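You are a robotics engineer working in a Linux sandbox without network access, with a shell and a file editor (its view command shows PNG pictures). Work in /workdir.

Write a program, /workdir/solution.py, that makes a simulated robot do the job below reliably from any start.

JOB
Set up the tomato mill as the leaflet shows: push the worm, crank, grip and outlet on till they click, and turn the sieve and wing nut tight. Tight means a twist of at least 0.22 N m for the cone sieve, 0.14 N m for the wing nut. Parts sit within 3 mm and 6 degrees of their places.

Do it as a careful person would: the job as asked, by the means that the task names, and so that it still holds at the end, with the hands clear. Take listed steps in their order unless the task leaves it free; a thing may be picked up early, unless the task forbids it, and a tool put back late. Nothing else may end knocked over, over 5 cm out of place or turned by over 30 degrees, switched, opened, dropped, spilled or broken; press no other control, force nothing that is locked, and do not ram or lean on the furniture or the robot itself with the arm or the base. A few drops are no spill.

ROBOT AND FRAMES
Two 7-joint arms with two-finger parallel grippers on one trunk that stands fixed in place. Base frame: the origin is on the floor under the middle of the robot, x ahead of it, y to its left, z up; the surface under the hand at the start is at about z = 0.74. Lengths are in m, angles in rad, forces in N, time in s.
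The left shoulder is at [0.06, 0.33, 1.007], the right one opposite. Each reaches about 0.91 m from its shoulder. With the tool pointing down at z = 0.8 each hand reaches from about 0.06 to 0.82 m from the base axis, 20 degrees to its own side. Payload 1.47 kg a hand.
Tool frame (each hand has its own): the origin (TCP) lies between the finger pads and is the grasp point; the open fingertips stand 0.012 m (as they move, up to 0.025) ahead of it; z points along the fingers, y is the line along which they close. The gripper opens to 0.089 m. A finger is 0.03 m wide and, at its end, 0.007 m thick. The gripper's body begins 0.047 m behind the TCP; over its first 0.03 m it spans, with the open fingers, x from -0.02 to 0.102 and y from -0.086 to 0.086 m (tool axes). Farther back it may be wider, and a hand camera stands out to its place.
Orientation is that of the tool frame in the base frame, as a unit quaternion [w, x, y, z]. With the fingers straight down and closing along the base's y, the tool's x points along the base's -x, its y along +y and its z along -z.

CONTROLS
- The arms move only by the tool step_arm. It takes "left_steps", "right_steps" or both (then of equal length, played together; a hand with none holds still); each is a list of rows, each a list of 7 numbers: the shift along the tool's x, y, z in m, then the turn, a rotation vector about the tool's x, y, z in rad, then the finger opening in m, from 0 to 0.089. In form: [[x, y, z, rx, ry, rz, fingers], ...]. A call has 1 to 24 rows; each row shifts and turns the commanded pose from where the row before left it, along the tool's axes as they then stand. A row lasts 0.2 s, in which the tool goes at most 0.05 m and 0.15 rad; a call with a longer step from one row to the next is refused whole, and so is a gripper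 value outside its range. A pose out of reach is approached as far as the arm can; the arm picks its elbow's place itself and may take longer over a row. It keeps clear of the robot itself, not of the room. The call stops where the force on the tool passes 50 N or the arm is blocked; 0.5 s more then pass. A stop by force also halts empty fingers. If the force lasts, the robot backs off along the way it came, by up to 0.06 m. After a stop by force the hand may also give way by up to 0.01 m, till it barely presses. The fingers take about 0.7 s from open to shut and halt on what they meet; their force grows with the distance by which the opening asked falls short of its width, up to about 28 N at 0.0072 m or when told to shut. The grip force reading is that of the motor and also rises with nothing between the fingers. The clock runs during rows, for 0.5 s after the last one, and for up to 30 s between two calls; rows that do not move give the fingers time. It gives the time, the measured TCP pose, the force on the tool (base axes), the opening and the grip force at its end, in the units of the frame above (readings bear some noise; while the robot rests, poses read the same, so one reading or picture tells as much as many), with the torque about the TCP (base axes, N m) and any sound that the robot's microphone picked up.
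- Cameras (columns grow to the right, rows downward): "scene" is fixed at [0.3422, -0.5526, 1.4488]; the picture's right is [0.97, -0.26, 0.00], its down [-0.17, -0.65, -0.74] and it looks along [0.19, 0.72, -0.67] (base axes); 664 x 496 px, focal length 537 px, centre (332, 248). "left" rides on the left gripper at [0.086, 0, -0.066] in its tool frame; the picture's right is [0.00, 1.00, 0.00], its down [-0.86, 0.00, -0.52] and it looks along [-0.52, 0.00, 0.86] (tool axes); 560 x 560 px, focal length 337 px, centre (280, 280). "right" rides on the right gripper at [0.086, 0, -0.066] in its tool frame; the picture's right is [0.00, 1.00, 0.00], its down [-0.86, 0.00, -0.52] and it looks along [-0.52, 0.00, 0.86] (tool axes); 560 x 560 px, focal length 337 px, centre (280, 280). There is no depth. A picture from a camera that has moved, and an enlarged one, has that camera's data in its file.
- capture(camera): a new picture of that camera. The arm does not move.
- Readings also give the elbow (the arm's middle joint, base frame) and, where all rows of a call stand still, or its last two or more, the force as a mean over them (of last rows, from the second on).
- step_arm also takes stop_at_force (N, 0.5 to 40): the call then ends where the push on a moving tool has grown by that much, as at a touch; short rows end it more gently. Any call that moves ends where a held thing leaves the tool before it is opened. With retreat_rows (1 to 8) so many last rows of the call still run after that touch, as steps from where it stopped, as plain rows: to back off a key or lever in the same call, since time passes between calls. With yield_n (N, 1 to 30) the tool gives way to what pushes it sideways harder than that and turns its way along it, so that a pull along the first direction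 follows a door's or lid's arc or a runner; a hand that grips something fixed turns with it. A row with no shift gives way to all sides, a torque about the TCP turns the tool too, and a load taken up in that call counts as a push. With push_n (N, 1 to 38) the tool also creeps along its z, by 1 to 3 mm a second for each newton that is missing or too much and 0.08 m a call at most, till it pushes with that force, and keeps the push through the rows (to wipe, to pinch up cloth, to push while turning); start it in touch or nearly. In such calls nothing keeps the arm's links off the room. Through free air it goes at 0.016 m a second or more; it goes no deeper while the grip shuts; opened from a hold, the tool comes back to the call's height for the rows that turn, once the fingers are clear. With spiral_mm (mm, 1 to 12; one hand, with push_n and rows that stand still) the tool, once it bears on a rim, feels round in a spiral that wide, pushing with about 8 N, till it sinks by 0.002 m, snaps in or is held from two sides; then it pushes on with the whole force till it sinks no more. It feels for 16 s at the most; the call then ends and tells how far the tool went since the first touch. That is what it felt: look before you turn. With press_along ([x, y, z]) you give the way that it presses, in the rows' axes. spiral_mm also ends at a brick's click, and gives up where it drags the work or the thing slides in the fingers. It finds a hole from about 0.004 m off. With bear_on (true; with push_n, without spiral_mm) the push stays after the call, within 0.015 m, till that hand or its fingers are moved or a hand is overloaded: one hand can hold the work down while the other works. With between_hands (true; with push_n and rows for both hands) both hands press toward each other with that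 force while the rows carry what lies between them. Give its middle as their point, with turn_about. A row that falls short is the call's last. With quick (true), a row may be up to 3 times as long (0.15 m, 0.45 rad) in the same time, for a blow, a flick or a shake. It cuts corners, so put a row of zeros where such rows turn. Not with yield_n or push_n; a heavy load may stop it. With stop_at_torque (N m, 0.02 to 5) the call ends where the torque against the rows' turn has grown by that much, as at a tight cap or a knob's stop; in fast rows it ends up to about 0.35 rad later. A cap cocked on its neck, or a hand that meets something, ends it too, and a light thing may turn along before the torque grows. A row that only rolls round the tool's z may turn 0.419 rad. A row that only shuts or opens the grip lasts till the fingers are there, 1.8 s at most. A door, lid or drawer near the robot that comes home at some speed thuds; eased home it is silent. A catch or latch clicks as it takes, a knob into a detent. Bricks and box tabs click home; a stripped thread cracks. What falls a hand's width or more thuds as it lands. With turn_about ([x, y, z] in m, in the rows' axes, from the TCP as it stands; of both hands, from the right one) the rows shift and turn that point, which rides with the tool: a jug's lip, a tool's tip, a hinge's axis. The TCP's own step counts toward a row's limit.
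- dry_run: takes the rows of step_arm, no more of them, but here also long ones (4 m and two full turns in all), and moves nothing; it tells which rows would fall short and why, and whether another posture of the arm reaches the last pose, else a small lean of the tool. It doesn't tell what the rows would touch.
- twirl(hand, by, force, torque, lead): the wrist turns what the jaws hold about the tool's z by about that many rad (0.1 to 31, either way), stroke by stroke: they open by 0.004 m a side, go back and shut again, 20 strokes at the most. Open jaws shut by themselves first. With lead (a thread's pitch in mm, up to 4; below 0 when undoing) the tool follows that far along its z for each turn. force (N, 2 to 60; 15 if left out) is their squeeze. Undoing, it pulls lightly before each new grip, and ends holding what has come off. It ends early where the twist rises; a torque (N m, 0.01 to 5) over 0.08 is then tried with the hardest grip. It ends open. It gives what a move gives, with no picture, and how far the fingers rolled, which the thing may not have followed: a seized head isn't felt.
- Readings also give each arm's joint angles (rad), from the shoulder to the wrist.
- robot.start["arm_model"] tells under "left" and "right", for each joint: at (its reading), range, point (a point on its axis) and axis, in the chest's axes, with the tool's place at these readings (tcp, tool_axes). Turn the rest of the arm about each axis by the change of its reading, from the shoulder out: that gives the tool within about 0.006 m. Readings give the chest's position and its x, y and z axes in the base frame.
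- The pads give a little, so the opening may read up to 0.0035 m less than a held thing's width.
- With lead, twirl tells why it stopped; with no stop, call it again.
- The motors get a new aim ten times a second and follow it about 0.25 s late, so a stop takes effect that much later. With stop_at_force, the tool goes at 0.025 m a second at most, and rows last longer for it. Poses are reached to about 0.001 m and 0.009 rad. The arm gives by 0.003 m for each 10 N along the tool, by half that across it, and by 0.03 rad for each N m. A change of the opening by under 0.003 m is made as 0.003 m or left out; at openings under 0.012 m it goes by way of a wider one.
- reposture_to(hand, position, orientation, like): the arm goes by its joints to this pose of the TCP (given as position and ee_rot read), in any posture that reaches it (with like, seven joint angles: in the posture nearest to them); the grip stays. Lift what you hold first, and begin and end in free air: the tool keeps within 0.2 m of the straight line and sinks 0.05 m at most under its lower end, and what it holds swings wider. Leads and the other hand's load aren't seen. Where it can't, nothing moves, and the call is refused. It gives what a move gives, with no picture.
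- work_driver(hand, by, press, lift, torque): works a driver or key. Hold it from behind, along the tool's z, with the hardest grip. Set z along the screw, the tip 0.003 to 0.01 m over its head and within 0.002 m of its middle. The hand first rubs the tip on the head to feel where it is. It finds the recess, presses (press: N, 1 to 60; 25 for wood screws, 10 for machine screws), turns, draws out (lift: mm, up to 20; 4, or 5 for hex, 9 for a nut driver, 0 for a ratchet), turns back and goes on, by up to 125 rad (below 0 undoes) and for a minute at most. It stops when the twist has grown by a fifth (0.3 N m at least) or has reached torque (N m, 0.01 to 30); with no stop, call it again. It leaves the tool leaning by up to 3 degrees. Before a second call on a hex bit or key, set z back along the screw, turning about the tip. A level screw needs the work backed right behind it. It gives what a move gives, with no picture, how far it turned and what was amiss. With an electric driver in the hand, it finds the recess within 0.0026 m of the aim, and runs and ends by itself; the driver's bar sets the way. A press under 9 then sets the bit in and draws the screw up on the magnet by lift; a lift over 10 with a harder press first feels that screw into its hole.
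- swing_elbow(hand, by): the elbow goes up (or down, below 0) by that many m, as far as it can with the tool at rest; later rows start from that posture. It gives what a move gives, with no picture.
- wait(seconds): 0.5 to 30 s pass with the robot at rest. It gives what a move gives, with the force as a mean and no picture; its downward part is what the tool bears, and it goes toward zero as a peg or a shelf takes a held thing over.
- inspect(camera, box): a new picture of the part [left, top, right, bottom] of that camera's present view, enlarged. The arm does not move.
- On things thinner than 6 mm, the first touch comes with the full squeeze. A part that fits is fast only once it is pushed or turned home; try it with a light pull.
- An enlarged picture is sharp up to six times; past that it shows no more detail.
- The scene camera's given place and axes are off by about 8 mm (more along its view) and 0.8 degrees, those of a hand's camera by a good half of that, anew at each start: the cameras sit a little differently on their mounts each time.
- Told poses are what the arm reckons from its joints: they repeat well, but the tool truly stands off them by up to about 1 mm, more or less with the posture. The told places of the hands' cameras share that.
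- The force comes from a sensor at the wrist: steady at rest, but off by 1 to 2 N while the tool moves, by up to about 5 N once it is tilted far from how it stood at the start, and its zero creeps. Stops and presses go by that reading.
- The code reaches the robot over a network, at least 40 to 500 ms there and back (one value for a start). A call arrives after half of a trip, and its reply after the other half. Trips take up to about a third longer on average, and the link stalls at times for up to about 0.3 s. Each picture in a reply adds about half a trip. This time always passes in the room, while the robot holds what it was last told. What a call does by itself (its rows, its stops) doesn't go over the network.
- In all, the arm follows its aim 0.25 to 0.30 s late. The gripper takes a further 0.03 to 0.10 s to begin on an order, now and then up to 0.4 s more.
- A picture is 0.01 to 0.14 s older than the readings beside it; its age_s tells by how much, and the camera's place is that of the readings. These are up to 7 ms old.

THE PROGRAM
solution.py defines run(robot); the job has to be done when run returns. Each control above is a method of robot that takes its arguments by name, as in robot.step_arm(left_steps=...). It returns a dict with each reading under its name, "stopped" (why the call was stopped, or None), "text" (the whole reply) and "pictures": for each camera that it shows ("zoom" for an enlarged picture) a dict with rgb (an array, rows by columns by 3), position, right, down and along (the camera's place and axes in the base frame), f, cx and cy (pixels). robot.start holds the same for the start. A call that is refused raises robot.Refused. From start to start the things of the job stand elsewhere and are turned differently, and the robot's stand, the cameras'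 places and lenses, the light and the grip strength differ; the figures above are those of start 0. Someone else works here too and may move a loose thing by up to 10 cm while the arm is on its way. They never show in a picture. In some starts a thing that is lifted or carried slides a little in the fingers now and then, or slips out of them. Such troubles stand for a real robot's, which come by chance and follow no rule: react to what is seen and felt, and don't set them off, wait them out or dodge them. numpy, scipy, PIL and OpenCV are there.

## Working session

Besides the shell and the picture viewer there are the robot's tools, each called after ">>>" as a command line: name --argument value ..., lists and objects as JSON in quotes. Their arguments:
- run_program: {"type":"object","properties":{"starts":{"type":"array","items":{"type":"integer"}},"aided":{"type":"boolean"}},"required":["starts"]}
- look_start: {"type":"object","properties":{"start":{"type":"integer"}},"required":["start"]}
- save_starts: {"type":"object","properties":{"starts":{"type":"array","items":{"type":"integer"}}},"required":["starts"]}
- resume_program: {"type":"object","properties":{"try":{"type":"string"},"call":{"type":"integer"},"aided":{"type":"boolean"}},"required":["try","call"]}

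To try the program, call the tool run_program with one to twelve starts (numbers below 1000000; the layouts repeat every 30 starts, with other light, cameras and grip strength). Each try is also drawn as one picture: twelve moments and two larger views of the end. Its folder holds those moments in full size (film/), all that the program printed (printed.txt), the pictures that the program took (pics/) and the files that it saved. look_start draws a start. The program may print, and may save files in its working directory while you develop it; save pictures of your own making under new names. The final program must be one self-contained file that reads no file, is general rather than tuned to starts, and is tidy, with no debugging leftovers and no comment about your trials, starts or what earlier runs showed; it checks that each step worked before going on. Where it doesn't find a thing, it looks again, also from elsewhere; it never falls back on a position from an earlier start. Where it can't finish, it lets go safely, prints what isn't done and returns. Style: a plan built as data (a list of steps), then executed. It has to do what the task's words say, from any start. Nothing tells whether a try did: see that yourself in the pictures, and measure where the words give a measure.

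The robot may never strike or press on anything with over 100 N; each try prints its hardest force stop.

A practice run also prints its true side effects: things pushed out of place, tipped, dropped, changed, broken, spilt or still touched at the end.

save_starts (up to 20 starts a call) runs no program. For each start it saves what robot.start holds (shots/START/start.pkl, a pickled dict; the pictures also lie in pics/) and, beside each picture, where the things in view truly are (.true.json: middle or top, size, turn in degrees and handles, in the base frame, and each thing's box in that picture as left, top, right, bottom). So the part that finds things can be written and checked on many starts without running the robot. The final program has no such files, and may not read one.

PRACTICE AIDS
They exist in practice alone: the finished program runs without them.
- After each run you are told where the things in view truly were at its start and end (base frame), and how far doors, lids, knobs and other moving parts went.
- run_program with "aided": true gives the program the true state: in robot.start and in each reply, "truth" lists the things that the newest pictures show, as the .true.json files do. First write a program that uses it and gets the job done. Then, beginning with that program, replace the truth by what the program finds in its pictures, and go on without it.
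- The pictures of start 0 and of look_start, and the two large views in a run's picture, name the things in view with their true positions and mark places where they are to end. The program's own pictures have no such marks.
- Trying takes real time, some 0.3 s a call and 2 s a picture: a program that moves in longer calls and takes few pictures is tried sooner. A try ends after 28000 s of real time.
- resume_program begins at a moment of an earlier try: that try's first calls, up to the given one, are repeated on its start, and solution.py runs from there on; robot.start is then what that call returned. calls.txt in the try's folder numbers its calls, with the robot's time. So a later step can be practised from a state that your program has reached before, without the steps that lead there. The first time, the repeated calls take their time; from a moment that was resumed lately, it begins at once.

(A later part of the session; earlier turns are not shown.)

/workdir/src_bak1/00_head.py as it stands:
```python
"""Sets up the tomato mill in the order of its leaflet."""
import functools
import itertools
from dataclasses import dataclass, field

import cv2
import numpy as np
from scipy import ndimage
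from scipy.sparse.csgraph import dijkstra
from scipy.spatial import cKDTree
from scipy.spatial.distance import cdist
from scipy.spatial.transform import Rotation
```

```bash
cd /workdir && cat src/00_head.py src/10_frames.py src/42_body.py src/44_room.py
```

```text
"""Sets up the tomato mill in the order of its leaflet."""
import functools
import itertools
import re
from dataclasses import dataclass

import cv2
import numpy as np
from scipy import ndimage
from scipy.sparse.csgraph import dijkstra
from scipy.spatial import cKDTree
from scipy.spatial.distance import cdist
from scipy.spatial.transform import Rotation

# ---------------------------------------------------------------- frames

X, Y, Z = np.eye(3)
MM = 0.001
TABLE = 0.74
HANDS = ("left", "right")


def unit(v):
    v = np.asarray(v, float)
    return v / np.maximum(np.linalg.norm(v, axis=-1, keepdims=True), 1e-12)


def pose(position=(0, 0, 0), rotation=np.eye(3)):
    T = np.eye(4)
    T[:3, :3], T[:3, 3] = rotation, position
    return T


def shift(x=0.0, y=0.0, z=0.0):
    return pose((x, y, z))


def turn(vector):
    return pose(rotation=cv2.Rodrigues(np.array(vector, float))[0])


def aimed(position, z, x):
    """The pose whose z axis is z and whose x axis lies nearest to x."""
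    z = unit(z)
    y = unit(np.cross(z, x))
    return pose(position, np.column_stack([np.cross(y, z), y, z]))


def inverse(T):
    return pose(-T[:3, :3].T @ T[:3, 3], T[:3, :3].T)


def apply(T, points):
    return np.asarray(points, float) @ T[:3, :3].T + T[:3, 3]


def twist(six):
    """The pose made of a shift (first three numbers) and a rotation vector."""
    return pose(six[:3]) @ turn(six[3:])


def untwist(T):
    return np.r_[T[:3, 3], Rotation.from_matrix(T[:3, :3]).as_rotvec()]


def apart(A, B):
    """Distance and angle between two poses."""
    step = untwist(inverse(A) @ B)
    return np.linalg.norm(step[:3]), np.linalg.norm(step[3:])


def between(A, B, step, angle):
    """Poses on the straight way from A (left out) to B."""
    distance, turned = apart(A, B)
    count = int(max(1, np.ceil(distance / step), np.ceil(turned / angle)))
    whole = untwist(inverse(A) @ B)
    return [A @ twist(whole * k / count) for k in range(1, count + 1)]


def angle_of(a, b):
    return np.arccos(np.clip(unit(a) @ unit(b), -1, 1))


# The left arm as strings of balls: link, then (x, y, z, radius) in mm from the shoulder with all joints
# at zero. The right arm is its mirror image.
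ARM_BALLS = (
    (0, ((0, 0, -220, 56), (0, 0, 0, 56))),
    (1, ((0, -70, 0, 52), (0, -92, 85, 40), (0, -5, 185, 52))),
    (2, ((0, 0, 205, 50), (52, 0, 293, 54))),
    (3, ((52, 40, 293, 48), (52, 88, 293, 48), (-25, 90, 370, 44), (-25, 0, 385, 46), (-25, 0, 470, 43))),
    (4, ((-25, 8, 490, 42), (-25, 88, 560, 30), (-25, 78, 635, 42))),
    (5, ((-25, 40, 635, 42), (-25, 0, 635, 44), (-101, 0, 632, 48), (-101, 0, 725, 39))),
)
WRIST = (0, 0, -0.26, 0.06)     # one ball round it, in the tool's frame


def beads(knots):
    """Balls in m, strung closely through the given (x, y, z, radius) knots in mm."""
    knots = np.array(knots, float)
    runs = [np.linspace(a, b, int(np.linalg.norm((b - a)[:3]) / min(a[3], b[3])) + 1, endpoint=False)
            for a, b in zip(knots, knots[1:])]
    return np.concatenate(runs + [knots[-1:]]) * MM


@functools.lru_cache(maxsize=None)
def hand_balls(gap):
    """The gripper at an opening, with its camera, as balls in the tool's frame."""
    y, z = gap / 2 / MM, fingertip(gap) / MM
    knee = np.interp(gap, (0, 0.04, OPEN), (45, 62, 80)), np.interp(gap, (0, 0.04, OPEN), (-46, -52, -70))
    strings = [((33, 0, -115, 7), (81, 0, -83, 7)), ((86, 0, -82, 21),)]
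    for s in (1, -1):
        strings += [((x, s * (y + 3.5), z - 4, 4.2), (x, s * (y + 3.5), z - 38, 4.2)) for x in (-12, 12)]
        strings += [((-8, s * (y + 3.5), z - 4, 4), (8, s * (y + 3.5), z - 4, 4)),
                    ((0, s * (y + 7.5), z - 15, 7.5), (0, s * (y + 7.5), z - 40, 7.5)),
                    ((-7, s * (y + 12), z - 48, 10), (7, s * (y + 12), z - 48, 10)),
                    ((0, s * (y + 14), z - 52, 11), (0, s * knee[0], knee[1], 11), (0, s * 40, -90, 11)),
                    ((0, s * 32, -67, 24), (0, s * 24, -100, 32), (0, s * 16, -135, 36)),
                    ((0, s * 10, -67, 23),), ((0, s * 42, -160, 14),),
                    ((-40, s * 9, -89, 15), (-40, s * 9, -107, 15))]
    return np.concatenate([beads(knots) for knots in strings])


def spread_out(T, points):
    """The points carried by each of many poses."""
    return points @ np.swapaxes(T[..., :3, :3], -1, -2) + T[..., None, :3, 3]


def crowding(clearance, ample):
    """The cost of a clearance: none when it is ample, endless when nothing is left of it."""
    return np.where(clearance > 0, np.maximum(1 - clearance / ample, 0) ** 2, np.inf)


class Arm(Chain):
    """An arm with its bulk, and a stock of postures over the counter from which to solve for others."""

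    def __init__(self, hand, model, chest):
        super().__init__(model, chest)
        mirror = (1, 1 if hand == "left" else -1, 1)
        upright = self.links(np.zeros(7))[0]
        balls = [(link, apply(inverse(upright[link]), self.points[0] + ball[:3] * mirror), ball[3])
                 for link, knots in ARM_BALLS for ball in beads(knots)]
        self.outer = slice(sum(link == 0 for link, _, _ in balls) + 1, len(balls))
        balls += [(6, apply(self.tool, ball[:3]), ball[3]) for ball in hand_balls(OPEN) if ball[3] > 0.02]
        self.link, self.centres, self.radii = (np.array(column) for column in zip(*balls))
        self.pairs = np.nonzero(self.link[:, None] + 3 <= self.link)
        q = np.random.default_rng(0).uniform((-2.6, -1.7, -2.6, 0.3, -2.4, -0.6, 0), (2.6, 1.7, 2.6, 2.9, 2.4, 2.8, 0),
                                             (60000, 7))
        tool = self.tcp(q)
        x, y, z = tool[:, :3, 3].T
        useful = (x > 0.1) & (abs(y) < 0.8) & (z > TABLE - 0.05) & (z < TABLE + 0.5) & (tool[:, 2, 2] < 0.3)
        self.stock, self.stock_tools = q[useful], tool[useful]
        self.index = cKDTree(self.key(self.stock_tools))

    @staticmethod
    def key(tool):
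        return np.concatenate([tool[:, :3, 3] - 0.2 * tool[:, :3, 2], 0.25 * tool[:, :3, 2]], 1)

    def postures(self, goals, each=12):
        """Postures that reach the goals, and the number of the goal for each."""
        near = self.index.query(self.key(goals), each)[1].ravel()
        goal = np.repeat(np.arange(len(goals)), each)
        q, tool = self.stock[near], self.stock_tools[near]
        roll = np.arctan2(*[(tool[:, :3, k] * goals[goal, :3, 0]).sum(1) for k in (1, 0)])
        q[:, 6] = roll * np.sign(self.axes[6] @ self.tool[:3, 2])
        q, reached = self.solve(goals[goal], q, 8)
        backwards = np.cos(q[:, 0]) + np.cos(q[:, 2]) < 0
        q[backwards, :3] = q[backwards, :3] * (1, -1, 1) + (np.pi, 0, np.pi)
        q[:, ::2] = (q[:, ::2] + np.pi) % (2 * np.pi) - np.pi
        good = reached & (self.slack(q) > 0.1)
        return q[good], goal[good]

    def bulk(self, q):
        """The centres of the arm's balls in each posture."""
        T = self.links(q)[:, self.link]
        return (T[..., :3, :3] @ self.centres[:, :, None])[..., 0] + T[..., :3, 3]

    def clearance(self, q, room):
        """How far each posture's links are from the room and from each other."""
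        centres = self.bulk(q)
        first, second = self.pairs
        own = np.linalg.norm(centres[:, first] - centres[:, second], axis=2) - self.radii[first] - self.radii[second]
        return np.minimum(own.min(1), room.clearance(centres[:, self.outer], self.radii[self.outer]) - 0.005)

    def strain(self, q):
        """The cost of postures near a joint's end or near a stretched or folded arm."""
        J = self.jacobian(q)[1]
        agility = np.sqrt(np.maximum(np.linalg.eigvalsh(J @ J.transpose(0, 2, 1))[:, 0], 0))
        return crowding(self.slack(q) - 0.1, 0.35) + 2 * crowding(agility - 0.03, 0.06)


# ---------------------------------------------------------------- keeping clear

# What stands round the bolted mill, as boxes in mm in its frame.
SURROUNDINGS = MM * np.array([
    [(-2000, 480, -900), (2000, 900, 2000)],    # side wall
    [(390, -2000, -900), (900, 2000, 2000)],    # back wall
    [(-130, -350, -130), (100, -250, -105)],    # foot of the stave rack
    [(-121, -328, -130), (75, -260, -12)],      # its staves
    [(-260, -900, -130), (-160, -234, -95)],    # small parts of the grape press
    [(-125, -900, -130), (140, -410, -30)],     # its tray
    [(-30, -600, -130), (60, -500, 200)],       # its spindle
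    [(115, -900, -130), (330, -290, 140)],      # its leaflet
])
WORKTOP = MM * np.array([(-305, -240), (200, 470)])
FAR = 0.04


def bounds(points):
    return np.float32([points.min(0), points.max(0)])


class Room:
    """What one arm must keep clear of: counter, surroundings, things as (shape, pose), and balls."""

    def __init__(self, mill, floor, things, balls=()):
        self.mill, self.floor, self.balls = mill, floor, balls
        self.boxes = np.float32(SURROUNDINGS + mill[:3, 3])
        self.things = [(shape, inverse(T), bounds(apply(T, shape.corners))) for shape, T in things]

    def clearance(self, centres, radii, counter=True):
        """The least clearance in each row of balls, up to FAR. Large balls stand for rougher shapes."""
        radii = np.broadcast_to(np.float32(radii + 0.2 * np.maximum(radii - 0.008, 0)), centres.shape[:-1]).ravel()
        points = centres.reshape(-1, 3)
        columns = np.ascontiguousarray(points.T, np.float32)
        free = np.minimum(columns[2] - radii - (self.floor if counter else 0), FAR)

        def outside(box):
            return np.sqrt(sum(np.maximum(np.maximum(low - column, column - high), 0) ** 2
                               for column, low, high in zip(columns, *box))) - radii

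        for box in self.boxes:
            free = np.minimum(free, outside(box))
        for shape, to_shape, box in self.things:
            near = np.flatnonzero(outside(box) < free)
            free[near] = np.minimum(free[near], shape.distance(apply(to_shape, points[near])) - radii[near])
        if len(self.balls):
            near = np.flatnonzero(outside(bounds(self.balls[:, :3])) - 0.08 < free)
            distance = (cdist(points[near], self.balls[:, :3]) - self.balls[:, 3]).min(1)
            free[near] = np.minimum(free[near], distance - radii[near] - 0.015)
        return free.reshape(centres.shape[:-1]).min(-1, initial=FAR)

    def apart_from_things(self, balls):
        return min((shape.distance(apply(to_shape, balls[:, :3])) - balls[:, 3]).min() for shape, to_shape, _ in self.things)

    def around(self, poses, balls, counter=True):
        """The clearance of balls carried by each pose."""
        return self.clearance(spread_out(poses, balls[:, :3]), balls[:, 3], counter)


def follow(arm, room, ways, now):
    """For each way (a row of tool poses) the cost of the best posture in which to begin it, and that posture."""
    costs, best = np.full(len(ways), np.inf), np.zeros((len(ways), 7))
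    if not len(ways):
        return costs, best
    first, way = arm.postures(ways[:, 0])
    habit = 0.03 * ((first - now) ** 2) @ (0.5, 1, 0.5, 1, 1, 1, 0.3) + 0.02 * first ** 2 @ (1, 3, 1, 0, 2, 0, 0)
    q, worst = first, np.zeros(len(first))
    for k in range(ways.shape[1]):
        q, reached = arm.solve(ways[way, k], q, 4)
        worst = np.maximum(worst, arm.strain(q) + 2 * crowding(arm.clearance(q, room), 0.035))
        alive = reached & np.isfinite(worst)
        first, way, habit, q, worst = (values[alive] for values in (first, way, habit, q, worst))
    order = np.argsort(-(habit + worst))
    costs[way[order]], best[way[order]] = (habit + worst)[order], first[order]
    return costs, best


def shortest(lengths):
    """The length and the nodes of the shortest path from node 0 to node 1."""
    reached, before = dijkstra(lengths, indices=1, return_predecessors=True)
    path = [0]
    while before[path[-1]] >= 0:
        path.append(before[path[-1]])
    return reached[0], path


def route(arm, room, start, goal, balls, laden):
    """Postures through which the joints can go straight from start to goal; None if there are none.

    The balls ride with the tool. A laden hand stays low and over the counter where it can.
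    """
    rng = np.random.default_rng(1)
    ends = np.array([start, goal])
    end_tools = arm.tcp(ends)

    def clearance(q):
        return np.stack([arm.clearance(q, room) + 0.01, room.around(arm.tcp(q), balls)], 1)

    at_ends = np.minimum(clearance(ends) - 0.001, 0.7 * clearance(ends))

    def free(q):
        away = np.linalg.norm(q[:, None] - ends, axis=2)[..., None]
        return (clearance(q) > np.minimum(ample, (at_ends + ample * np.maximum(away - 0.1, 0)).min(1))).all(1)

    def toll(q):
        x, _, z = (arm.tcp(q)[:, :3, 3] - room.mill[:3, 3]).T
        risk = 20 * np.maximum(WORKTOP[0, 0] + 0.05 - x, 0) + 6 * np.maximum(z - 0.05, 0)
        return np.mean(risk if laden else 6 * np.maximum(0.05 - z, 0))

    def search(nodes, neighbours):
        """The best path found over the nodes. Only the legs of paths that promise most are tried."""
        nodes = np.concatenate([ends, nodes])
        lengths = np.linalg.norm((nodes[:, None] - nodes) * (0.7, 1, 0.7, 1, 0.7, 0.7, 0.3), axis=2) + 0.3
        far = np.argsort(np.argsort(lengths)) > neighbours
        lengths[far & far.T] = np.inf
        proven = np.full_like(lengths, np.inf)
        for tried in range(2 * len(nodes) + 30):
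            hope, path = shortest(lengths)
            cost, safe_path = shortest(proven)
            if cost <= hope * (1.001 + (tried / 50) ** 2):
                break
            a, b = next(leg for leg in zip(path, path[1:]) if not np.isfinite(proven[leg]))
            q = np.linspace(nodes[a], nodes[b], int(lengths[a, b] / 0.04))[1:-1]
            clear = free(q[::5]).all() and free(q).all()
            length = lengths[a, b] * (1 + toll(q)) if clear else np.inf
            lengths[a, b] = lengths[b, a] = proven[a, b] = proven[b, a] = length
        return nodes[safe_path[1:]] if np.isfinite(cost) else None

    exits = np.repeat(ends, 3, 0)
    outward = unit([way for tool in end_tools for way in (Z, -tool[:3, 2], Z - X)])
    for _ in range(5):
        tools = arm.tcp(exits[-6:])
        tools[:, :3, 3] += 0.055 * outward
        exits = np.concatenate([exits, arm.solve(tools, exits[-6:], 4)[0]])
    for count, neighbours, ample in ((40, 100, 0.02), (150, 10, 0.015), (400, 10, 0.01), (800, 12, 0.005)):
        base = rng.choice([0, 1, 0.5, 0.3, 0.7], count, p=[0.3, 0.3, 0.2, 0.1, 0.1])[:, None] * (goal - start) + start
        size = rng.uniform(0.2, min(1 + count / 150, 2.5), (count, 1))
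        tools = arm.tcp(base)
        tools[:, :3, 3] += size * (rng.normal((-0.03, 0, 0.1), 0.07, (count, 3)) - 0.05 * tools[:, :3, 2])
        nodes = arm.solve(tools, base, 6)[0] + size * rng.normal(0, 0.07 + count / 8000, (count, 7))
        nodes = np.concatenate([exits[6:], nodes])
        path = search(nodes[(arm.slack(nodes) > 0.15) & np.isfinite(arm.strain(nodes)) & free(nodes)], neighbours)
        if path is not None:
            shorter = search(path[:-1], len(path)) if len(path) > 2 else None
            return path if shorter is None else shorter
    return None
```

```bash
cd /workdir && cat src/46_grasps.py src/50_rig.py src/55_bench.py
```

```text
# ---------------------------------------------------------------- grasps

@dataclass(eq=False)
class Grasp:
    tool: np.ndarray    # the tool's pose in the part's frame
    width: float        # what the fingers read when they hold it
    opening: float      # how wide they are when they come and go
    cost: float = 0.0


def pinches(width, low, high, tilts, floor=-1000, past=None, frame=np.eye(4), spare=16, cost=0.0):
    """Grasps that close along a frame's y on its z axis between low and high (mm).

    The tool leans from that axis by each of the tilts (degrees), with its camera on either side. The
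    fingers stay above floor, and reach no farther than past beyond the axis.
    """
    tip = fingertip(width * MM) / MM
    pad = np.array([(x, 0, tip - z) for x in np.linspace(-14, 14, 15) for z in np.linspace(1.5, 22.5, 15)])
    corners = np.array([(x, 0, tip - z) for x in (-12, 12) for z in (4, 36)])
    grasps = []
    for tilt in np.radians(tilts):
        T = turn(Y * (np.pi + tilt))
        spots = apply(T, pad)
        rise = max((low + high) / 2 - spots[:, 2].mean(), floor + 4 - apply(T, corners)[:, 2].min())
        touching = spots[(spots[:, 2] + rise > low) & (spots[:, 2] + rise < high)]
        aside = -touching[:, 0].mean()
        if past is not None:
            aside = max(aside, 4 - past - apply(T, corners)[:, 0].min())
        T = frame @ shift(aside * MM, 0, rise * MM) @ T
        grasps += [Grasp(T @ turn(Z * roll), width * MM, (width + spare) * MM, cost) for roll in (0, np.pi)]
    return grasps


def presses(top, gap, tilts):
    """Poses in which the corners of the fingers, gap apart, touch a part's end at the height top (mm)."""
    grasps = []
    for tilt in np.radians(tilts):
        T = turn(Y * (np.pi + tilt))
        corner = apply(T, (-0.012, 0, fingertip(gap * MM) - 0.00455))
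        T = pose(Z * (top + 4) * MM - corner) @ T
        grasps += [Grasp(T @ turn(Z * roll), gap * MM, gap * MM, 0.2 * tilt) for roll in (0, np.pi)]
    return grasps


def rim(x, y, outward):
    """The frame for pinching a wall that stands at (x, y) in mm."""
    return aimed((x * MM, y * MM, 0), Z, np.cross(outward, Z))


def degrees(first, last, step=15):
    return np.arange(first, last + 1, step)


GRASPS = {
    WORM: pinches(40, 97, 127, [90], past=12),
    BUSH: pinches(28, 0, 10, degrees(0, 50, 10), floor=1.8),
    CRANK: [grasp for side in (Y, -Y) for camera, cost in ((1, 0.0), (0, 1.5))     # the camera should see the hub
            for grasp in pinches(8, 35, 60, degrees(45, 135), past=10, frame=aimed(0.012 * Z, X, side),
                                 cost=cost)[camera::2]] + pinches(25, 0, 20, degrees(-90, 30), floor=2),
    NUT: pinches(20, 0, 14, degrees(-50, 50, 10), floor=3),
    GRIP: pinches(25, 31, 51, (0, 15)) + pinches(25, 31, 51, (20, 30, 45, 60, 70, 75, 82, 90), past=10.3),
    SIEVE: pinches(43, 30, 55, (50, 60, 75, 90, 105), floor=30),
    OUTLET: pinches(42, 20, 38, degrees(0, 135)),
    HOPPER: pinches(6.5, 58, 76, degrees(-30, 30), floor=59, frame=rim(0, 59, Y)),
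    PUSHER: pinches(28, 91, 107, degrees(0, 90)) + pinches(28, 91, 107, degrees(45, 90), past=11.5, cost=0.1),
    DISH: [grasp for frame in (rim(40, 19, X), rim(40, -19, X), rim(0, 55, Y))
           for grasp in pinches(4, 14, 36, degrees(-45, 45), floor=10, frame=frame)],
    CUP: pinches(56, 30, 46, degrees(0, 75)) + pinches(10, 28, 46, (-20, 0, 20), frame=rim(0, 23, Y), cost=0.7),
}
# For parts that are on the mill: grasps to lead them on, poses to press them home, grasps to turn them.
LEADING = {**GRASPS, WORM: pinches(38.5, 155, 185, [90], past=12), 
           CRANK: pinches(25, 0, 20, (*degrees(-90, -30), 30), floor=2)}
PRESSING = {WORM: presses(233, 0, (35, 50, 65)), CRANK: presses(20, 11, (35, 45, 55, 70)),
            GRIP: presses(57, 0, (75, 85)), OUTLET: presses(38, 31, (50, 65, 80))}
TURNING = {NUT: pinches(20, 6, 24, (40, 45, 50), floor=2, spare=36)[1::2],
           SIEVE: pinches(59.4, 0, 12, (60, 75, 90), floor=0, past=14, spare=12)}


def spins(part, count=24):
    """The moves about its own axis that leave a part as it was."""
    count = part.sides or count
    return np.array([turn(Z * 2 * np.pi * k / count) for k in range(count)])


# ---------------------------------------------------------------- the robot

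class Setback(Exception):
    """Something did not go as planned; the step may be tried again."""


class Rig:
    """The robot's controls in terms of poses, with the newest readings."""

    def __init__(self, robot):
        self.robot, self.readings = robot, dict(robot.start)
        chest = pose(robot.start["chest position"], np.array(robot.start["chest axes"]).T)
        self.arms = {hand: Arm(hand, robot.start["arm_model"][hand], chest) for hand in HANDS}
        self.eyes = {hand: Eye(robot.start["pictures"][hand]) for hand in HANDS}
        self.asked = dict.fromkeys(HANDS, OPEN)
        self.trim = dict.fromkeys(HANDS, np.eye(4))
        self.idle = dict.fromkeys(HANDS, np.zeros(3))
        self.clicked = False    # whether the last sound of a push fit was one that took

    def call(self, control, **arguments):
        try:
            reply = getattr(self.robot, control)(**arguments)
        except self.robot.Refused as refusal:
            raise Setback(f"{control} was refused: {refusal}") from None
        self.readings.update(reply)
        for sound in re.findall("snap|click|pop", str(reply.get("heard"))):
            self.clicked = sound != "pop"
        return reply

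    def joints(self, hand):
        return np.array(self.readings[hand + "_joint angles"])

    def gap(self, hand):
        return round(float(np.clip(self.readings[hand + "_finger_gap"], 0, OPEN)), 4)

    def force(self, hand):
        return np.array(self.readings[hand + "_contact_force"])

    def torque(self, hand):
        return np.array(self.readings[hand + "_wrist_torque"])

    def told(self, hand):
        rotation = Rotation.from_quat(np.roll(self.readings[hand + "_ee_rot"], -1)).as_matrix()
        return pose(self.readings[hand + "_position"], rotation)

    def tool(self, hand):
        return self.trim[hand] @ self.told(hand)

    def rest(self):
        """Lets the arms come to rest in free air, and notes what their sensors read there."""
        self.call("wait", seconds=0.5)
        self.idle = {hand: self.force(hand) for hand in HANDS}

    def rows(self, hand, steps, **options):
        rows = [[*map(float, step), float(self.asked[hand])] for step in steps]
        return self.call("step_arm", **{hand + "_steps": rows}, **options)

    def glide(self, hand, *goals, pace=0.02, spin=0.1, **options):
        """Moves the tool straight through the goals, by pace (m) and spin (rad) a row at most."""
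        poses = [self.tool(hand)]
        for goal in goals:
            poses += between(poses[-1], goal, pace, spin)
        steps = [untwist(inverse(a) @ b) for a, b in zip(poses, poses[1:])]
        for first in range(0, len(steps), 24):
            reply = self.rows(hand, steps[first:first + 24], **options)
            if reply["stopped"]:
                break
        return reply

    def arrive(self, hand, goal, **options):
        """Glides to a goal in free air, and makes up for what the arm falls short."""
        for _ in range(3):
            distance, angle = apart(self.tool(hand), goal)
            if distance < 1.1 * MM and angle < 0.012 or self.glide(hand, goal, **options)["stopped"]:
                break

    def bearing(self, hand, direction, force):
        """The options with which rows bear along a direction with a force."""
        return dict(push_n=float(np.clip(force - self.idle[hand] @ direction, 1, 38)),
                    press_along=(direction @ self.tool(hand)[:3, :3]).tolist())

    def push(self, hand, direction, force, rows, **options):
        return self.rows(hand, [np.zeros(6)] * rows, **self.bearing(hand, direction, force), **options)

    def twisting(self, hand, T):
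        """The torque on the tool about the z axis of a pose."""
        return (self.torque(hand) + np.cross(self.tool(hand)[:3, 3] - T[:3, 3], self.force(hand))) @ T[:3, 2]

    def grip(self, hand, opening):
        self.asked[hand] = min(max(opening, 0.0), OPEN)
        return self.rows(hand, [np.zeros(6)])

    def swing(self, hand, q, room, balls):
        """Goes straight by the joints to a posture, in legs over which the tool's path bends little.

        The tool sways on long legs, so they are short where the balls that ride with it pass near things.
        """
        arm, now = self.arms[hand], self.joints(hand)
        tools = arm.tcp(np.linspace(now, q, 21))
        places = tools[:, :3, 3]
        bend = np.linalg.norm(places - np.linspace(places[0], places[-1], 21), axis=1).max()
        dip, span = places[[0, -1], 2].min() - places[:, 2].min(), np.abs(q - now).max()
        swayed = tools[2:-2, None] @ np.array([turn(axis * min(0.16 * span, 0.3)) for axis in (X, Y, -X, -Y)])
        if bend < 0.15 and dip < 0.035 and (span < 0.4 or room.around(swayed, np.vstack([balls, WRIST])).min() > 0.014):
            goal = arm.tcp(q)[0]
            quaternion = np.roll(Rotation.from_matrix(goal[:3, :3]).as_quat(), 1)
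            try:
                return self.call("reposture_to", hand=hand, position=(goal[:3, 3] - self.eyes[hand].offset).tolist(),
                                 orientation=quaternion.tolist(), like=q.tolist())
            except Setback:
                if span < 0.2:
                    raise
        reply = self.swing(hand, (now + q) / 2, room, balls)
        return reply if reply["stopped"] else self.swing(hand, q, room, balls)

    def picture(self, hand, point=None, radius=None):
        """The hand camera's whole view, or the part of it round a point; None if the point is out of view."""
        eye = self.eyes[hand]
        if point is None:
            picture = self.call("capture", camera=hand)["pictures"][hand]
        else:
            x, y, z = apply(inverse(self.tool(hand) @ eye.mount), point)
            middle = np.array([x, y]) / max(z, 0.01) * eye.f + eye.centre
            half = int(np.clip(radius / max(z, 0.01) * eye.f, eye.size / 12, eye.size / 2))
            if (np.abs(middle - eye.size / 2) > (eye.size + half) / 2).any():
                return None
            left, top = np.clip(middle - half, 0, eye.size - 2 * half).astype(int).tolist()
            reply = self.call("inspect", camera=hand, box=[left, top, left + 2 * half, top + 2 * half])
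            picture = reply["pictures"]["zoom"]
        view = View(picture, eye, self.gap(hand))
        self.trim[hand] = view.tool @ inverse(self.told(hand))
        return view


# ---------------------------------------------------------------- the bench: what stands where

def other(hand):
    return HANDS[1 - HANDS.index(hand)]


def load_balls(part, T=np.eye(4)):
    """A part as small balls, in the frame in which T gives its pose."""
    points = apply(T, part.shape.skin[::len(part.shape.skin) // 250 + 1])
    return np.c_[points, np.full(len(points), 0.002)]


def swept(poses, balls):
    """The balls as each of the poses carries them, in one list."""
    return np.c_[spread_out(poses, balls[:, :3]).reshape(-1, 3), np.tile(balls[:, 3], len(poses))]


def viewpoints(target, distance, azimuths, elevations):
    """Camera poses that look at the target from the given directions (degrees), rolled every way."""
    poses = []
    for azimuth, elevation in np.radians(list(itertools.product(azimuths, elevations))):
        out = np.array([np.cos(azimuth) * np.cos(elevation), np.sin(azimuth) * np.cos(elevation), np.sin(elevation)])
        level = aimed(target + distance * out, -out, (-np.sin(azimuth), np.cos(azimuth), 0))
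        poses += [level @ turn(Z * roll) for roll in np.radians(degrees(0, 330, 30))]
    return np.array(poses)


class Bench:
    """Knows where the mill and its parts are, and moves the arms among them."""

    def __init__(self, rig):
        self.rig = rig
        self.mill = None
        self.floor = TABLE + 0.12   # the arms stay above this until the parts are found
        self.fixtures = []          # (shape, pose) of the mill, the leaflet and the worm's rest
        self.poses = {}             # of the parts that no hand holds
        self.held = {}              # for a hand, its part and the part's pose in the tool's frame
        self.mounted = []           # the parts that are on the mill or in their places
        self.homes = {}             # for a hand, the posture in which it waits

    def things(self, *but):
        return self.fixtures + [(part.shape, T) for part, T in self.poses.items() if part not in but]

    def loose(self, *but):
        return [part for part in self.poses if part not in self.mounted and part not in but]

    def carried(self, hand):
        """The hand with its load, as balls in the tool's frame."""
        balls = hand_balls(self.rig.gap(hand))
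        return np.concatenate([balls, load_balls(*self.held[hand])]) if hand in self.held else balls

    def room(self, things, beside=None, posture=None):
        """The room with the given things in it, and with the arm named by beside, as it is or in a posture."""
        if beside is None:
            return Room(self.mill, self.floor, things)
        arm, q = self.rig.arms[beside], self.rig.joints(beside) if posture is None else posture
        balls = np.concatenate([np.c_[arm.bulk(q)[0], arm.radii], swept(arm.tcp(q), self.carried(beside)[::2])])
        return Room(self.mill, self.floor, things, balls)

    def travel(self, hand, q, make_way=True):
        """Takes an arm to a posture. The other arm is parked first if it is in the way."""
        rig, arm = self.rig, self.rig.arms[hand]
        if np.abs(rig.joints(hand) - q).max() < 0.03:
            return
        if make_way and self.in_the_way(hand, np.linspace(rig.joints(hand), q, 8)[1:]):
            self.park(other(hand))
        room, balls = self.room(self.things(), other(hand)), self.carried(hand)
        path = route(arm, room, rig.joints(hand), q, balls, hand in self.held)
        if path is None:
            raise Setback(f"the {hand} arm finds no free way")
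        for posture in path:
            reply = rig.swing(hand, posture, room, balls)
            if reply["stopped"]:
                raise Setback(f"the {hand} arm stopped on its way: {reply['stopped']}")
        rig.rest()

    def in_the_way(self, hand, q):
        """Whether the other arm is near this one in any of the postures."""
        arm, second = self.rig.arms[hand], self.rig.arms[other(hand)]
        bulk = np.concatenate([*arm.bulk(q), arm.tcp(q)[:, :3, 3]])
        beside = np.concatenate([*second.bulk(self.rig.joints(other(hand))), [self.rig.tool(other(hand))[:3, 3]]])
        return cdist(bulk, beside).min() < 0.2

    def home(self, hand):
        """The posture in which an arm waits at its side and overlooks the counter."""
        if hand not in self.homes:
            y = self.mill[1, 3] + (0.34 if hand == "left" else -0.36)
            x = min(0.3, self.mill[0, 3] - 0.25)
            middle = apply(self.mill, (-0.08, 0.2 if hand == "left" else 0, -AXIS_HEIGHT))
            cameras = [aimed((x, y, z), middle - (x, y, z), X) @ turn(Z * roll)
                       for z in (1.17, 1.22) for roll in np.radians(degrees(0, 330, 30))]
            self.homes[hand] = self.handiest(hand, np.array(cameras) @ inverse(CAMERA), 0.0, self.room(self.fixtures))
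        return self.homes[hand]

    def park(self, hand):
        if apart(self.rig.tool(hand), self.rig.arms[hand].tcp(self.home(hand))[0])[0] > 0.02:
            self.travel(hand, self.home(hand), make_way=False)

    def handiest(self, hand, tools, costs, room):
        """The posture for the handiest of the tool poses."""
        costs = costs + crowding(room.around(tools, self.carried(hand)) - 0.015, 0.025)
        fitting = np.isfinite(costs)
        reach, q = follow(self.rig.arms[hand], room, tools[fitting, None], self.rig.joints(hand))
        if not np.isfinite(reach).any():
            raise Setback(f"the {hand} hand cannot get where it is needed")
        return q[np.argmin(costs[fitting] + reach)]

    def look_from(self, hand, cameras, costs=0.0):
        tools = cameras @ inverse(self.rig.eyes[hand].mount)
        self.travel(hand, self.handiest(hand, tools, costs, self.room(self.things())))
```

```bash
cd /workdir && cat src/60_look.py src/70_carry.py
```

```text
# ---------------------------------------------------------------- looking

SURE = 0.42     # the score from which a close picture counts as showing a part


class Lookout(Bench):
    """Finds the mill and the parts with the hand cameras."""

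    def survey(self):
        """Measures the mill from close by, which also sets the cameras right, and finds all the parts."""
        rig, close = self.rig, []
        for hand, azimuths in (("right", (255, 185)), ("left", (105, 175))):
            for azimuth in azimuths:
                cameras = viewpoints(self.mill[:3, 3], 0.26, (azimuth - 10, azimuth + 10), (45, 55))
                rolled = cameras[:, :3, 0] @ rig.tool(hand)[:3, 1]
                self.look_from(hand, cameras, np.abs(rolled))
                close += [rig.picture(hand), rig.picture(hand, self.mill[:3, 3], 0.075)]
        views = [self.overview(hand, -0.09, y) for hand, y in zip(HANDS, (0.27, -0.08))]
        self.mill = calibrate(list(rig.eyes.values()), close + views, self.mill, (4, 2, 1, 0.7))
        self.fixtures[0] = MILL, self.mill
        hunches = [self.spot(part, views + close[::4] * bool(part.shape.radius < 0.05), HANDS, usual=True) for part in PARTS]
        for part, hunch in zip(PARTS, hunches):
            if part not in self.poses:
                self.search(part, hunch)
        worm = self.poses[WORM]
        self.fixtures.append((WORM_REST, aimed((*apply(worm, 0.1055 * Z)[:2], TABLE), Z, worm[:3, 2])))
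        self.floor = TABLE

    def find_mill(self):
        """Finds the mill and its leaflet. If the pictures don't show the mill, the hands turn for others."""
        rig = self.rig
        for _ in range(4):
            views = [rig.picture(hand) for hand in HANDS]
            fits = [settle(views, MILL, guess, (0.01, 0.01, 0.001, 1e-4, 1e-4, 0.01), (12, 8, 6, 4, 3, 2), play=0.005)
                    for view in views
                    for guess in sweep([Chart(view, ())], MILL, [shift(z=TABLE + AXIS_HEIGHT)],
                                       ((0.35, -0.4), (0.9, 0.6)), count=2)]
            mill, support = max(fits, key=lambda entry: entry[1], default=(None, 0))
            if support > 0.32:
                break
            for hand in HANDS:
                rig.glide(hand, rig.tool(hand) @ turn(0.5 * Z * np.sign(rig.joints(hand)[6])))
        else:
            raise Setback("the mill is nowhere to be seen")
        self.mill = calibrate(list(rig.eyes.values()), views, mill, (14, 10, 7, 5, 3, 2, 1))
        self.fixtures = [(MILL, self.mill)]
        guesses = sweep([Chart(view, self.fixtures) for view in views], LEAFLET,
                        [shift(z=TABLE) @ turn(Z * yaw) for yaw in np.arange(-0.15, 0.16, 0.015)],
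                        self.mill[:2, 3] + ((0.07, -0.1), (0.24, 0.25)), count=6)
        fits = [settle(views, LEAFLET, guess, (0.01, 0.01, 0.001, 1e-4, 0.01, 0.05), (10, 6, 4, 2), self.fixtures)
                for guess in guesses]
        self.fixtures += [(LEAFLET, T) for T, _ in sorted(fits, key=lambda entry: -entry[1])[:1]]

    def overview(self, hand, x, y):
        """A picture of the counter from high above a place, given in the mill's frame."""
        self.look_from(hand, viewpoints(apply(self.mill, (x, y, -AXIS_HEIGHT)), 0.42, (180,), (70, 80, 90)),
                       np.repeat((0.4, 0.1, 0), 12))
        return self.rig.picture(hand)

    def close_look(self, hand, part, guess):
        """Fits a resting part in an enlarged picture; gives its score and pose."""
        view = self.rig.picture(hand, apply(guess, part.shape.middle), part.shape.radius + 0.015)
        if view is None:
            return 0.0, guess
        return examine([view], part, guess, self.things(part), (4, 2.5, 1.5, 1, 0.7))

    def spot(self, part, views, hands, usual):
        """Seeks the part in pictures, and notes it if one of the hands confirms it; gives its likeliest place."""
        found = candidates(views, part, self.things(part), self.mill[:2, 3] + WORKTOP, usual)
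        for score, guess in found:
            for hand in sorted(hands, key=lambda hand: apart(self.rig.tool(hand), guess)[0]) * bool(score > 0.2):
                close_score, T = self.close_look(hand, part, guess)
                if close_score > SURE:
                    self.poses[part] = T
                    return T[:3, 3]
        return found[0][1][:3, 3] if found else None

    def search(self, part, near=None):
        """Looks for a part from several places, first near the given point."""
        self.poses.pop(part, None)
        places = [(-0.15, -0.08), (-0.15, 0.25), (0.06, -0.1), (0.06, 0.2), (-0.2, 0.08), (0.0, 0.35)]
        if near is not None:
            x, y, _ = apply(inverse(self.mill), near)
            first = np.clip((x, y), (-0.2, -0.15), (0.04, 0.33))
            places = [first] + sorted(places, key=lambda place: np.linalg.norm(place - first))
        for x, y in places:
            hand = "left" if self.mill[1, 3] + y > 0.1 else "right"
            try:
                view = self.overview(hand, x, y)
            except Setback:
                continue
            for usual in (True, False):
                self.spot(part, [view], [hand], usual)
                if part in self.poses:
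                    return
        raise Setback(f"the {part.name} is nowhere to be seen")

    def in_sight(self, hand, part, T):
        """The share of a part at T that a hand's camera has in plain view."""
        rig, eye = self.rig, self.rig.eyes[hand]
        camera = rig.tool(hand) @ eye.mount
        gripper = [(shape(rig.gap(hand)), rig.tool(hand)) for shape in (fingers, knuckles)]
        loads = [(load.shape, rig.tool(holder) @ inside) for holder, (load, inside) in self.held.items()]
        cover = np.concatenate([shape.front(inverse(camera) @ at) for shape, at in gripper + loads + self.things(part)])
        dots = apply(inverse(camera) @ T, part.shape.dots)
        framed = np.abs(dots[:, :2]).max(1) * eye.f < dots[:, 2] * (eye.size / 2 - 10)
        balls = np.concatenate([np.c_[arm.bulk(rig.joints(name))[0], arm.radii][(arm.link < 6) | (name != hand)]
                                for name, arm in rig.arms.items()]
                               + [swept(rig.tool(other(hand))[None], hand_balls(rig.gap(other(hand))))])
        centres = apply(inverse(camera), balls[:, :3])
        along = np.clip(dots @ centres.T / (dots ** 2).sum(1, keepdims=True), 0, 1)
        behind_arm = (np.linalg.norm(along[..., None] * dots[:, None] - centres, axis=2) < balls[:, 3] + 0.012).any(1)
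        return np.mean(framed & ~behind_arm & ~hidden(dots, cover))

    def glance(self, hand):
        """Checks the loose parts that a hand's camera sees, and seeks any that are gone; tells if one has moved."""
        shown = [part for part in self.loose() if self.in_sight(hand, part, self.poses[part]) > 0.7]
        view, moved, gone = self.rig.picture(hand) if shown else None, False, {}
        for part in shown:
            was = self.poses[part]
            T, support = settle([view], part.shape, was, freedom(part, was), (3, 2), self.things(part), 150)
            if support > 0.45 and apart(T, was)[0] < 0.007:
                continue
            score, T = self.close_look(hand, part, was)
            if score < SURE - 0.1:
                gone[part] = self.poses.pop(part)[:3, 3]
            elif apart(T, was)[0] > 0.012:
                self.poses[part], moved = T, True
        for part, place in gone.items():
            self.search(part, place)
        return moved or bool(gone)


# ---------------------------------------------------------------- laying out ways

HOVER = 0.06    # the hand comes to a part, and leaves it, straight over this distance
LIFT = 0.04
AHEAD = 0.012   # a part is lined up this far before it meets its place
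SAG = 0.007     # a part that sags in the fingers may touch the counter this much too soon


def backed(*distances):
    """Moves of the tool against its z. A move is a pair: one in the room, then one in the tool's frame."""
    return [(np.eye(4), shift(z=-distance)) for distance in distances]


def drawn(direction, *distances):
    return [(pose(direction * distance), np.eye(4)) for distance in distances]


def screwed(T, *angles):
    """Moves round the z axis of a pose, the way that tightens a thread."""
    return [(T @ turn(-Z * angle) @ inverse(T), np.eye(4)) for angle in angles]


def staged(tools, moves):
    return np.stack([outer @ tools @ inner for outer, inner in moves], -3)


@dataclass
class Berths:
    """Poses any one of which will do for a part, what each costs, and how far the part is led to it."""
    poses: np.ndarray
    costs: np.ndarray = 0.0
    run_up: np.ndarray = None


@dataclass
class Way:
    """Tool poses for one hand to go through, for a part at place, with the posture in which to begin."""
    cost: float = np.inf
    hand: str = None
    grasp: Grasp = None
    place: np.ndarray = None
    tools: np.ndarray = None
    posture: np.ndarray = None
    each: np.ndarray = np.inf   # what the way would cost with each of the berths that were on offer


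def total(ways):
    return sum(way.cost for way in ways)


def wake(part, place, run_up):
    """The balls through which a part passes on its way to a place; the crank swings when it is let go."""
    poses = [pose(run_up * share) @ place for share in (0, 0.5, 1)]
    if part is CRANK and abs(run_up[2]) < MM:
        poses += [aimed(place[:3, 3] - 0.005 * Y, place[:3, 2], (np.sin(angle), 0, -np.cos(angle)))
                  for angle in np.radians(degrees(-80, 80, 10))]
    return swept(np.array(poses), load_balls(part))


class Planner(Lookout):
    """Lays out ways for the hands, without moving them."""

    def rooms(self, hand, without):
        """The rooms that count for a way: firm things, things that could be pushed, and all of them."""
        firm = [(shape, T) for shape, T in self.things(*without, *self.loose()) if shape is not LEAFLET]
        light = [(shape, T) for shape, T in self.things(*without, *self.mounted) if shape not in (MILL, WORM_REST)]
        return self.room(firm), self.room(light), self.room(firm + light, other(hand), self.home(other(hand)))

    def way(self, hand, rooms, grasp, berths, moves):
        """The handiest way to lead a grasp through the moves, with its part in one of the berths."""
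        (firm, light, whole), balls = rooms, hand_balls(grasp.opening)
        tools = staged(berths.poses @ grasp.tool, moves)
        costs = np.where(tools[:, :, 2, 2].max(1) < 0.25, berths.costs + grasp.cost / 2, np.inf)
        free = np.isfinite(costs)
        costs[free] += 0.5 * crowding(firm.around(tools[free], balls).min(1) - 0.0005, 0.012)
        free = np.isfinite(costs)
        costs[free] += 2 * crowding(light.around(tools[free], balls, counter=False).min(1) - 0.003, 0.02)
        free = np.flatnonzero(np.isfinite(costs))
        reach, q = follow(self.rig.arms[hand], whole, tools[free], self.rig.joints(hand))
        if not np.isfinite(reach).any():
            return Way()
        costs[free] += reach
        best = np.argmin(costs)
        return Way(costs[best], hand, grasp, berths.poses[best], tools[best], q[np.argmin(costs[free])], costs)

    def best_way(self, grasps, berths, moves, without):
        rooms = {hand: self.rooms(hand, without) for hand in HANDS}
        return min((self.way(hand, rooms[hand], grasp, berths, moves) for hand in HANDS for grasp in grasps),
                   key=lambda way: way.cost)

    def unblocked(self, part, berths, without):
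        """The berths, with a cost added where loose parts stand in the part's own path."""
        room = self.room([(each.shape, self.poses[each]) for each in self.loose(*without)])
        paths = np.array([wake(part, place, berths.run_up) for place in berths.poses])
        clearance = room.clearance(paths[..., :3], paths[0, :, 3], counter=False)
        return Berths(berths.poses, berths.costs + 2 * crowding(clearance - 0.003, 0.015), berths.run_up)

    def placing(self, hand, rooms, grasp, berths):
        moves = drawn(berths.run_up, 1, 0.5) + backed(0, HOVER / 2, HOVER)
        return self.way(hand, rooms, grasp, berths, moves)

    def handling(self, part, sources, berths, without=()):
        """The two handiest ways by which to take the part from one of the sources and put it in a berth."""
        best, each, without = (Way(), Way()), np.inf, (part, *without)
        berths = self.unblocked(part, berths, without)
        for hand in sorted(HANDS, reverse=bool(sources.poses[0, 1, 3] + berths.poses[0, 1, 3] < 0.1)):
            rooms = self.rooms(hand, without)
            for grasp in GRASPS[part]:
                put = self.placing(hand, rooms, grasp, berths)
                if put.cost < total(best):
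                    take = self.way(hand, rooms, grasp, sources, backed(HOVER, HOVER / 2, 0) + drawn(Z, LIFT))
                    best, each = min(best, (take, put), key=total), np.minimum(each, take.each + put.cost)
        best[0].each = each
        return best

    def bulk_of(self, ways):
        """The balls through which hand and arm pass on the ways."""
        return np.concatenate([balls for way in ways for arm in [self.rig.arms[way.hand]] for balls in
                               (swept(way.tools, hand_balls(way.grasp.opening)), np.c_[arm.bulk(way.posture)[0], arm.radii])])

    def free_spots(self, part, up, keep_clear=np.zeros((0, 4))):
        """Berths on the counter with room round them, away from the mill and from the given balls."""
        rest = resting(part, up)
        body = apply(rest, part.shape.corners)
        offsets = np.array(list(itertools.product(np.arange(-0.25, 0.11, 0.02), np.arange(-0.18, 0.41, 0.02))))
        spots = offsets + self.mill[:2, 3]
        taken = np.concatenate([apply(T, shape.skin[::len(shape.skin) // 400 + 1]) for shape, T in self.things(part)])
        radius = np.linalg.norm(body[:, :2], axis=1).max()
        space = cKDTree(taken[:, :2]).query(spots)[0] - radius
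        inside = np.minimum(offsets - WORKTOP[0], WORKTOP[1] - offsets).min(1) - radius
        low = keep_clear[keep_clear[:, 2] - keep_clear[:, 3] < body[:, 2].max() + 0.03]
        spared = (cdist(spots, low[:, :2]) - low[:, 3]).min(1, initial=1.0) - radius
        from_work = np.hypot(offsets[:, 0], offsets[:, 1] - np.clip(offsets[:, 1], -0.2, 0.22))
        costs = (2 * crowding(space - 0.012, 0.09) + crowding(inside - 0.015, 0.07) + 2 * crowding(spared - 0.01, 0.04)
                 + 4 * np.maximum(0.2 - from_work, 0) + 0.5 * np.linalg.norm(spots - (0.45, 0.1), axis=1))
        chosen = []
        for number in np.argsort(costs):
            if len(chosen) < 6 and all(np.linalg.norm(spots[number] - spots[k]) > 0.07 for k in chosen):
                chosen.append(number)
        poses = [shift(*spots[k]) @ turn(Z * yaw) @ rest for k in chosen for yaw in np.radians(degrees(0, 330, 30))]
        return Berths(np.array(poses), np.repeat(costs[chosen], 12), 2 * AHEAD * Z)


# ---------------------------------------------------------------- picking and carrying

class Carrier(Planner):
    """Picks parts up, carries them and leads them to their places."""

    def holder(self, part):
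        return next((hand for hand, (load, _) in self.held.items() if load is part), None)

    def lying(self, part):
        """The berths that stand for the part as it lies now."""
        return Berths(self.poses[part] @ spins(part))

    def make_room(self, part, lay_out, also=lambda ways: np.zeros((0, 4))):
        """The ways that lay_out gives, after loose parts that cramp them have been set aside."""
        ways = lay_out(())
        for _ in range(4):
            if total(ways) < 1.3 * len(ways):
                break
            ideal = lay_out(self.loose(part))
            if not total(ideal) + 1.5 < total(ways):
                break
            balls = np.concatenate([self.bulk_of(ideal), also(ideal)])
            near = {each: self.room([(each.shape, self.poses[each])]).apart_from_things(balls) for each in self.loose(part)}
            if not any(self.set_aside(each, [self.free_spots(each, each.ups[0], balls)])
                       for each in sorted(near, key=near.get) if near[each] < 0.025):
                break
            ways = lay_out(())
        return ways

    def set_aside(self, part, choices, worth=np.inf):
        """Moves a loose part to the handiest of several sets of spots, if that is worth it; tells whether it was."""
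        options = [(self.handling(part, self.lying(part), spots), spots) for spots in list(choices)]
        (take, put), spots = min(options, key=lambda option: total(option[0]))
        if not total((take, put)) < worth:
            return False
        self.pick(part, take)
        self.put_down(take.hand, spots)
        return True

    def stopovers(self, part, berths):
        """For each way that the part can rest: free spots, at the cost of going on from there to the berths."""
        for up in part.ups:
            spots = self.free_spots(part, up)
            take, _ = self.make_room(part, lambda without: self.handling(part, spots, berths, without))
            looks = spots.poses[:, :3, 0 if part.sides else 2:].reshape(len(spots.poses), -1)
            yield Berths(spots.poses, np.where(cdist(looks, looks) < 1e-4, take.each, np.inf).min(1), spots.run_up)

    def fetch(self, part, berths):
        """Takes the part up so that it can go to one of the berths, by way of a free spot if need be."""
        for _ in range(3):
            take, put = self.make_room(part, lambda without: self.handling(part, self.lying(part), berths, without),
                                       lambda ways: wake(part, ways[1].place, berths.run_up))
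            if total((take, put)) > 4 and self.set_aside(part, self.stopovers(part, berths), total((take, put))):
                continue
            if np.isfinite(total((take, put))):
                self.pick(part, take)
                return take.hand
            break
        raise Setback(f"no hand can bring the {part.name} to its place")

    def begin(self, way):
        """Takes a hand to the first pose of a way, with the other one out of it."""
        self.park(other(way.hand))
        if way.hand not in self.held and self.rig.gap(way.hand) > way.grasp.opening + 0.003:
            self.rig.grip(way.hand, way.grasp.opening)
        self.travel(way.hand, way.posture, make_way=False)
        if way.hand not in self.held and self.rig.gap(way.hand) < way.grasp.opening - 0.002:
            self.rig.grip(way.hand, way.grasp.opening)

    def reach_in(self, hand, tool):
        """Leads the open fingers straight to a pose; where they meet something, they come back."""
        rig, outside = self.rig, tool @ shift(z=-HOVER)
        rig.glide(hand, tool @ shift(z=-0.8 * HOVER))
        if not rig.glide(hand, tool, stop_at_force=5)["stopped"]:
            rig.arrive(hand, tool, stop_at_force=4)
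        elif apart(rig.tool(hand), tool)[0] > 0.003:
            rig.glide(hand, outside)
            raise Setback(f"the {hand} fingers met something")

    def seize(self, part, way, T):
        """Closes a hand on the part, which has been seen at T."""
        rig, hand = self.rig, way.hand
        hold = inverse(self.poses[part]) @ way.place @ way.grasp.tool
        self.poses[part] = T
        self.reach_in(hand, T @ hold)
        rig.grip(hand, 0)
        if not 0.3 * way.grasp.width < rig.gap(hand) or abs(rig.gap(hand) - way.grasp.width) > 0.006:
            rig.grip(hand, way.grasp.opening)
            rig.glide(hand, T @ hold @ shift(z=-HOVER))
            raise Setback(f"the fingers did not close on the {part.name}")
        del self.poses[part]
        self.held[hand] = part, inverse(hold)

    def pick(self, part, way):
        rig, hand, was = self.rig, way.hand, self.poses[part]
        self.begin(way)
        score, T = self.close_look(hand, part, was)
        if score < SURE - 0.1:
            self.search(part, was[:3, 3])
        if score < SURE - 0.1 or self.glance(hand) or self.glance(other(hand)):
            raise Setback("a part has been moved")
        self.seize(part, way, T)
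        rig.glide(hand, shift(z=LIFT) @ rig.tool(hand), pace=0.008)
        self.look_at_load(hand)

    def still_held(self, hand):
        """Makes sure that the load has not left the fingers."""
        if self.rig.gap(hand) < 1.2 * MM:
            raise Setback(f"the {self.held[hand][0].name} left the fingers")

    def look_at_load(self, hand):
        """Measures how the part sits in the fingers; gives the share of its edges that bear that out."""
        rig, (part, T) = self.rig, self.held[hand]
        view = rig.picture(hand, apply(rig.tool(hand) @ T, part.shape.middle), part.shape.radius + 0.008)
        view = view or rig.picture(hand)
        self.still_held(hand)
        to_camera, pads = inverse(view.eye.mount), shift(z=fingertip(view.gap) - 0.012)

        def slipped(x):
            return pads @ twist(x) @ inverse(pads) @ T

        sight = Sight(view, part.shape, lambda x: to_camera @ slipped(x), view.cover(self.things()))
        x, support = fit([sight], (0.001, 0.0005, 0.001, 0.02, 0.05, 0.02), (2, 1.2, 0.8, 0.6))
        down = unit(-rig.tool(hand)[2, :3] * (1, 0, 1))
        starts = [np.r_[down * slip, 0, 0, 0] for slip in (0.004, 0.008)]
        starts += list(itertools.product((0, -0.005, 0.005), [0], (0, 0.005), [0], (0, -0.2, 0.2), [0]))
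        best = support
        for number, start in enumerate(starts):
            if number > 1 and best > 0.58:
                break
            wider, more = fit([sight], (0.006, 0.0005, 0.006, 0.02, 0.04 if number < 2 else 0.2, 0.02),
                              (5, 3, 2, 1, 0.6)[number < 2:], start)
            if more - 0.06 - 0.3 * abs(wider[4]) > best:
                x, support, best = wider, more, more - 0.06 - 0.3 * abs(wider[4])
        self.held[hand] = part, slipped(x)
        return support

    def load(self, hand):
        """The pose of the part that a hand holds."""
        return self.rig.tool(hand) @ self.held[hand][1]

    def line_up(self, hand, berths):
        """Carries the load to the run-up to one of the berths; gives that berth, or None if none can be reached."""
        rig = self.rig
        for _ in range(3):
            part, T = self.held[hand]
            grasp = Grasp(inverse(T), rig.gap(hand), min(rig.gap(hand) + 0.012, OPEN))
            way = self.placing(hand, self.rooms(hand, ()), grasp, self.unblocked(part, berths, ()))
            if not np.isfinite(way.cost):
                break
            self.begin(way)
            self.look_at_load(hand)
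            distance, angle = apart(inverse(T), inverse(self.held[hand][1]))
            if distance + 0.1 * angle < 0.006:
                rig.arrive(hand, pose(berths.run_up - unit(berths.run_up) * AHEAD / 2) @ way.place
                           @ inverse(self.held[hand][1]))
                return way.place
        return None

    def slide(self, hand, place, direction, slack, feel=True, bear=True):
        """Leads the load along a direction till it bears at most slack short of a place; tells if it got there."""
        rig = self.rig

        def left():
            return (place[:3, 3] - self.load(hand)[:3, 3]) @ direction

        def astray():
            return np.linalg.norm(np.cross(place[:3, 3] - self.load(hand)[:3, 3], direction)) > 0.0042

        for _ in range(5):
            rig.glide(hand, pose(direction * (left() + 0.001)) @ rig.tool(hand), pace=0.002, stop_at_force=4)
            self.still_held(hand)
            stuck_at = left()
            if bear or left() > slack:
                rig.push(hand, direction, *((5, 8) if feel else (2.5, 5)), yield_n=2 if feel else 6)
            if feel and left() > max(slack, stuck_at - 0.003):
                rig.push(hand, direction, 6, 2, spiral_mm=3)
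            self.still_held(hand)
            if left() <= slack or astray():
                break
        return -0.006 < left() <= slack and not astray()

    def let_go(self, hand, spare=0.012):
        """Opens the fingers and draws the hand straight back."""
        rig, part = self.rig, self.held[hand][0]
        self.poses[part] = self.load(hand)
        del self.held[hand]
        rig.grip(hand, rig.gap(hand) + spare)
        rig.glide(hand, rig.tool(hand) @ shift(z=-HOVER), pace=0.012)

    def put_down(self, hand, spots):
        """Sets the load on the counter in one of the spots."""
        part, T = self.held[hand]
        square = 0 if part.sides else np.arctan2(T[1, 0], T[1, 1])
        rolls = np.array([turn(Z * (square + half)) for half in ([0] if part.sides == 1 else (0, np.pi))])
        place = self.line_up(hand, Berths(np.concatenate(spots.poses[:, None] @ rolls),
                                          np.repeat(spots.costs, len(rolls)), spots.run_up))
        if place is None:
            raise Setback(f"there is no spot on which to set the {part.name}")
        if not self.slide(hand, place, -Z, SAG, feel=False):
            self.rig.glide(hand, shift(z=LIFT) @ self.rig.tool(hand))
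            raise Setback(f"the {part.name} did not come down on the counter")
        self.let_go(hand)
        score, T = self.close_look(hand, part, place)
        self.poses[part] = T
        if score < SURE - 0.1:
            self.search(part, place[:3, 3])
```

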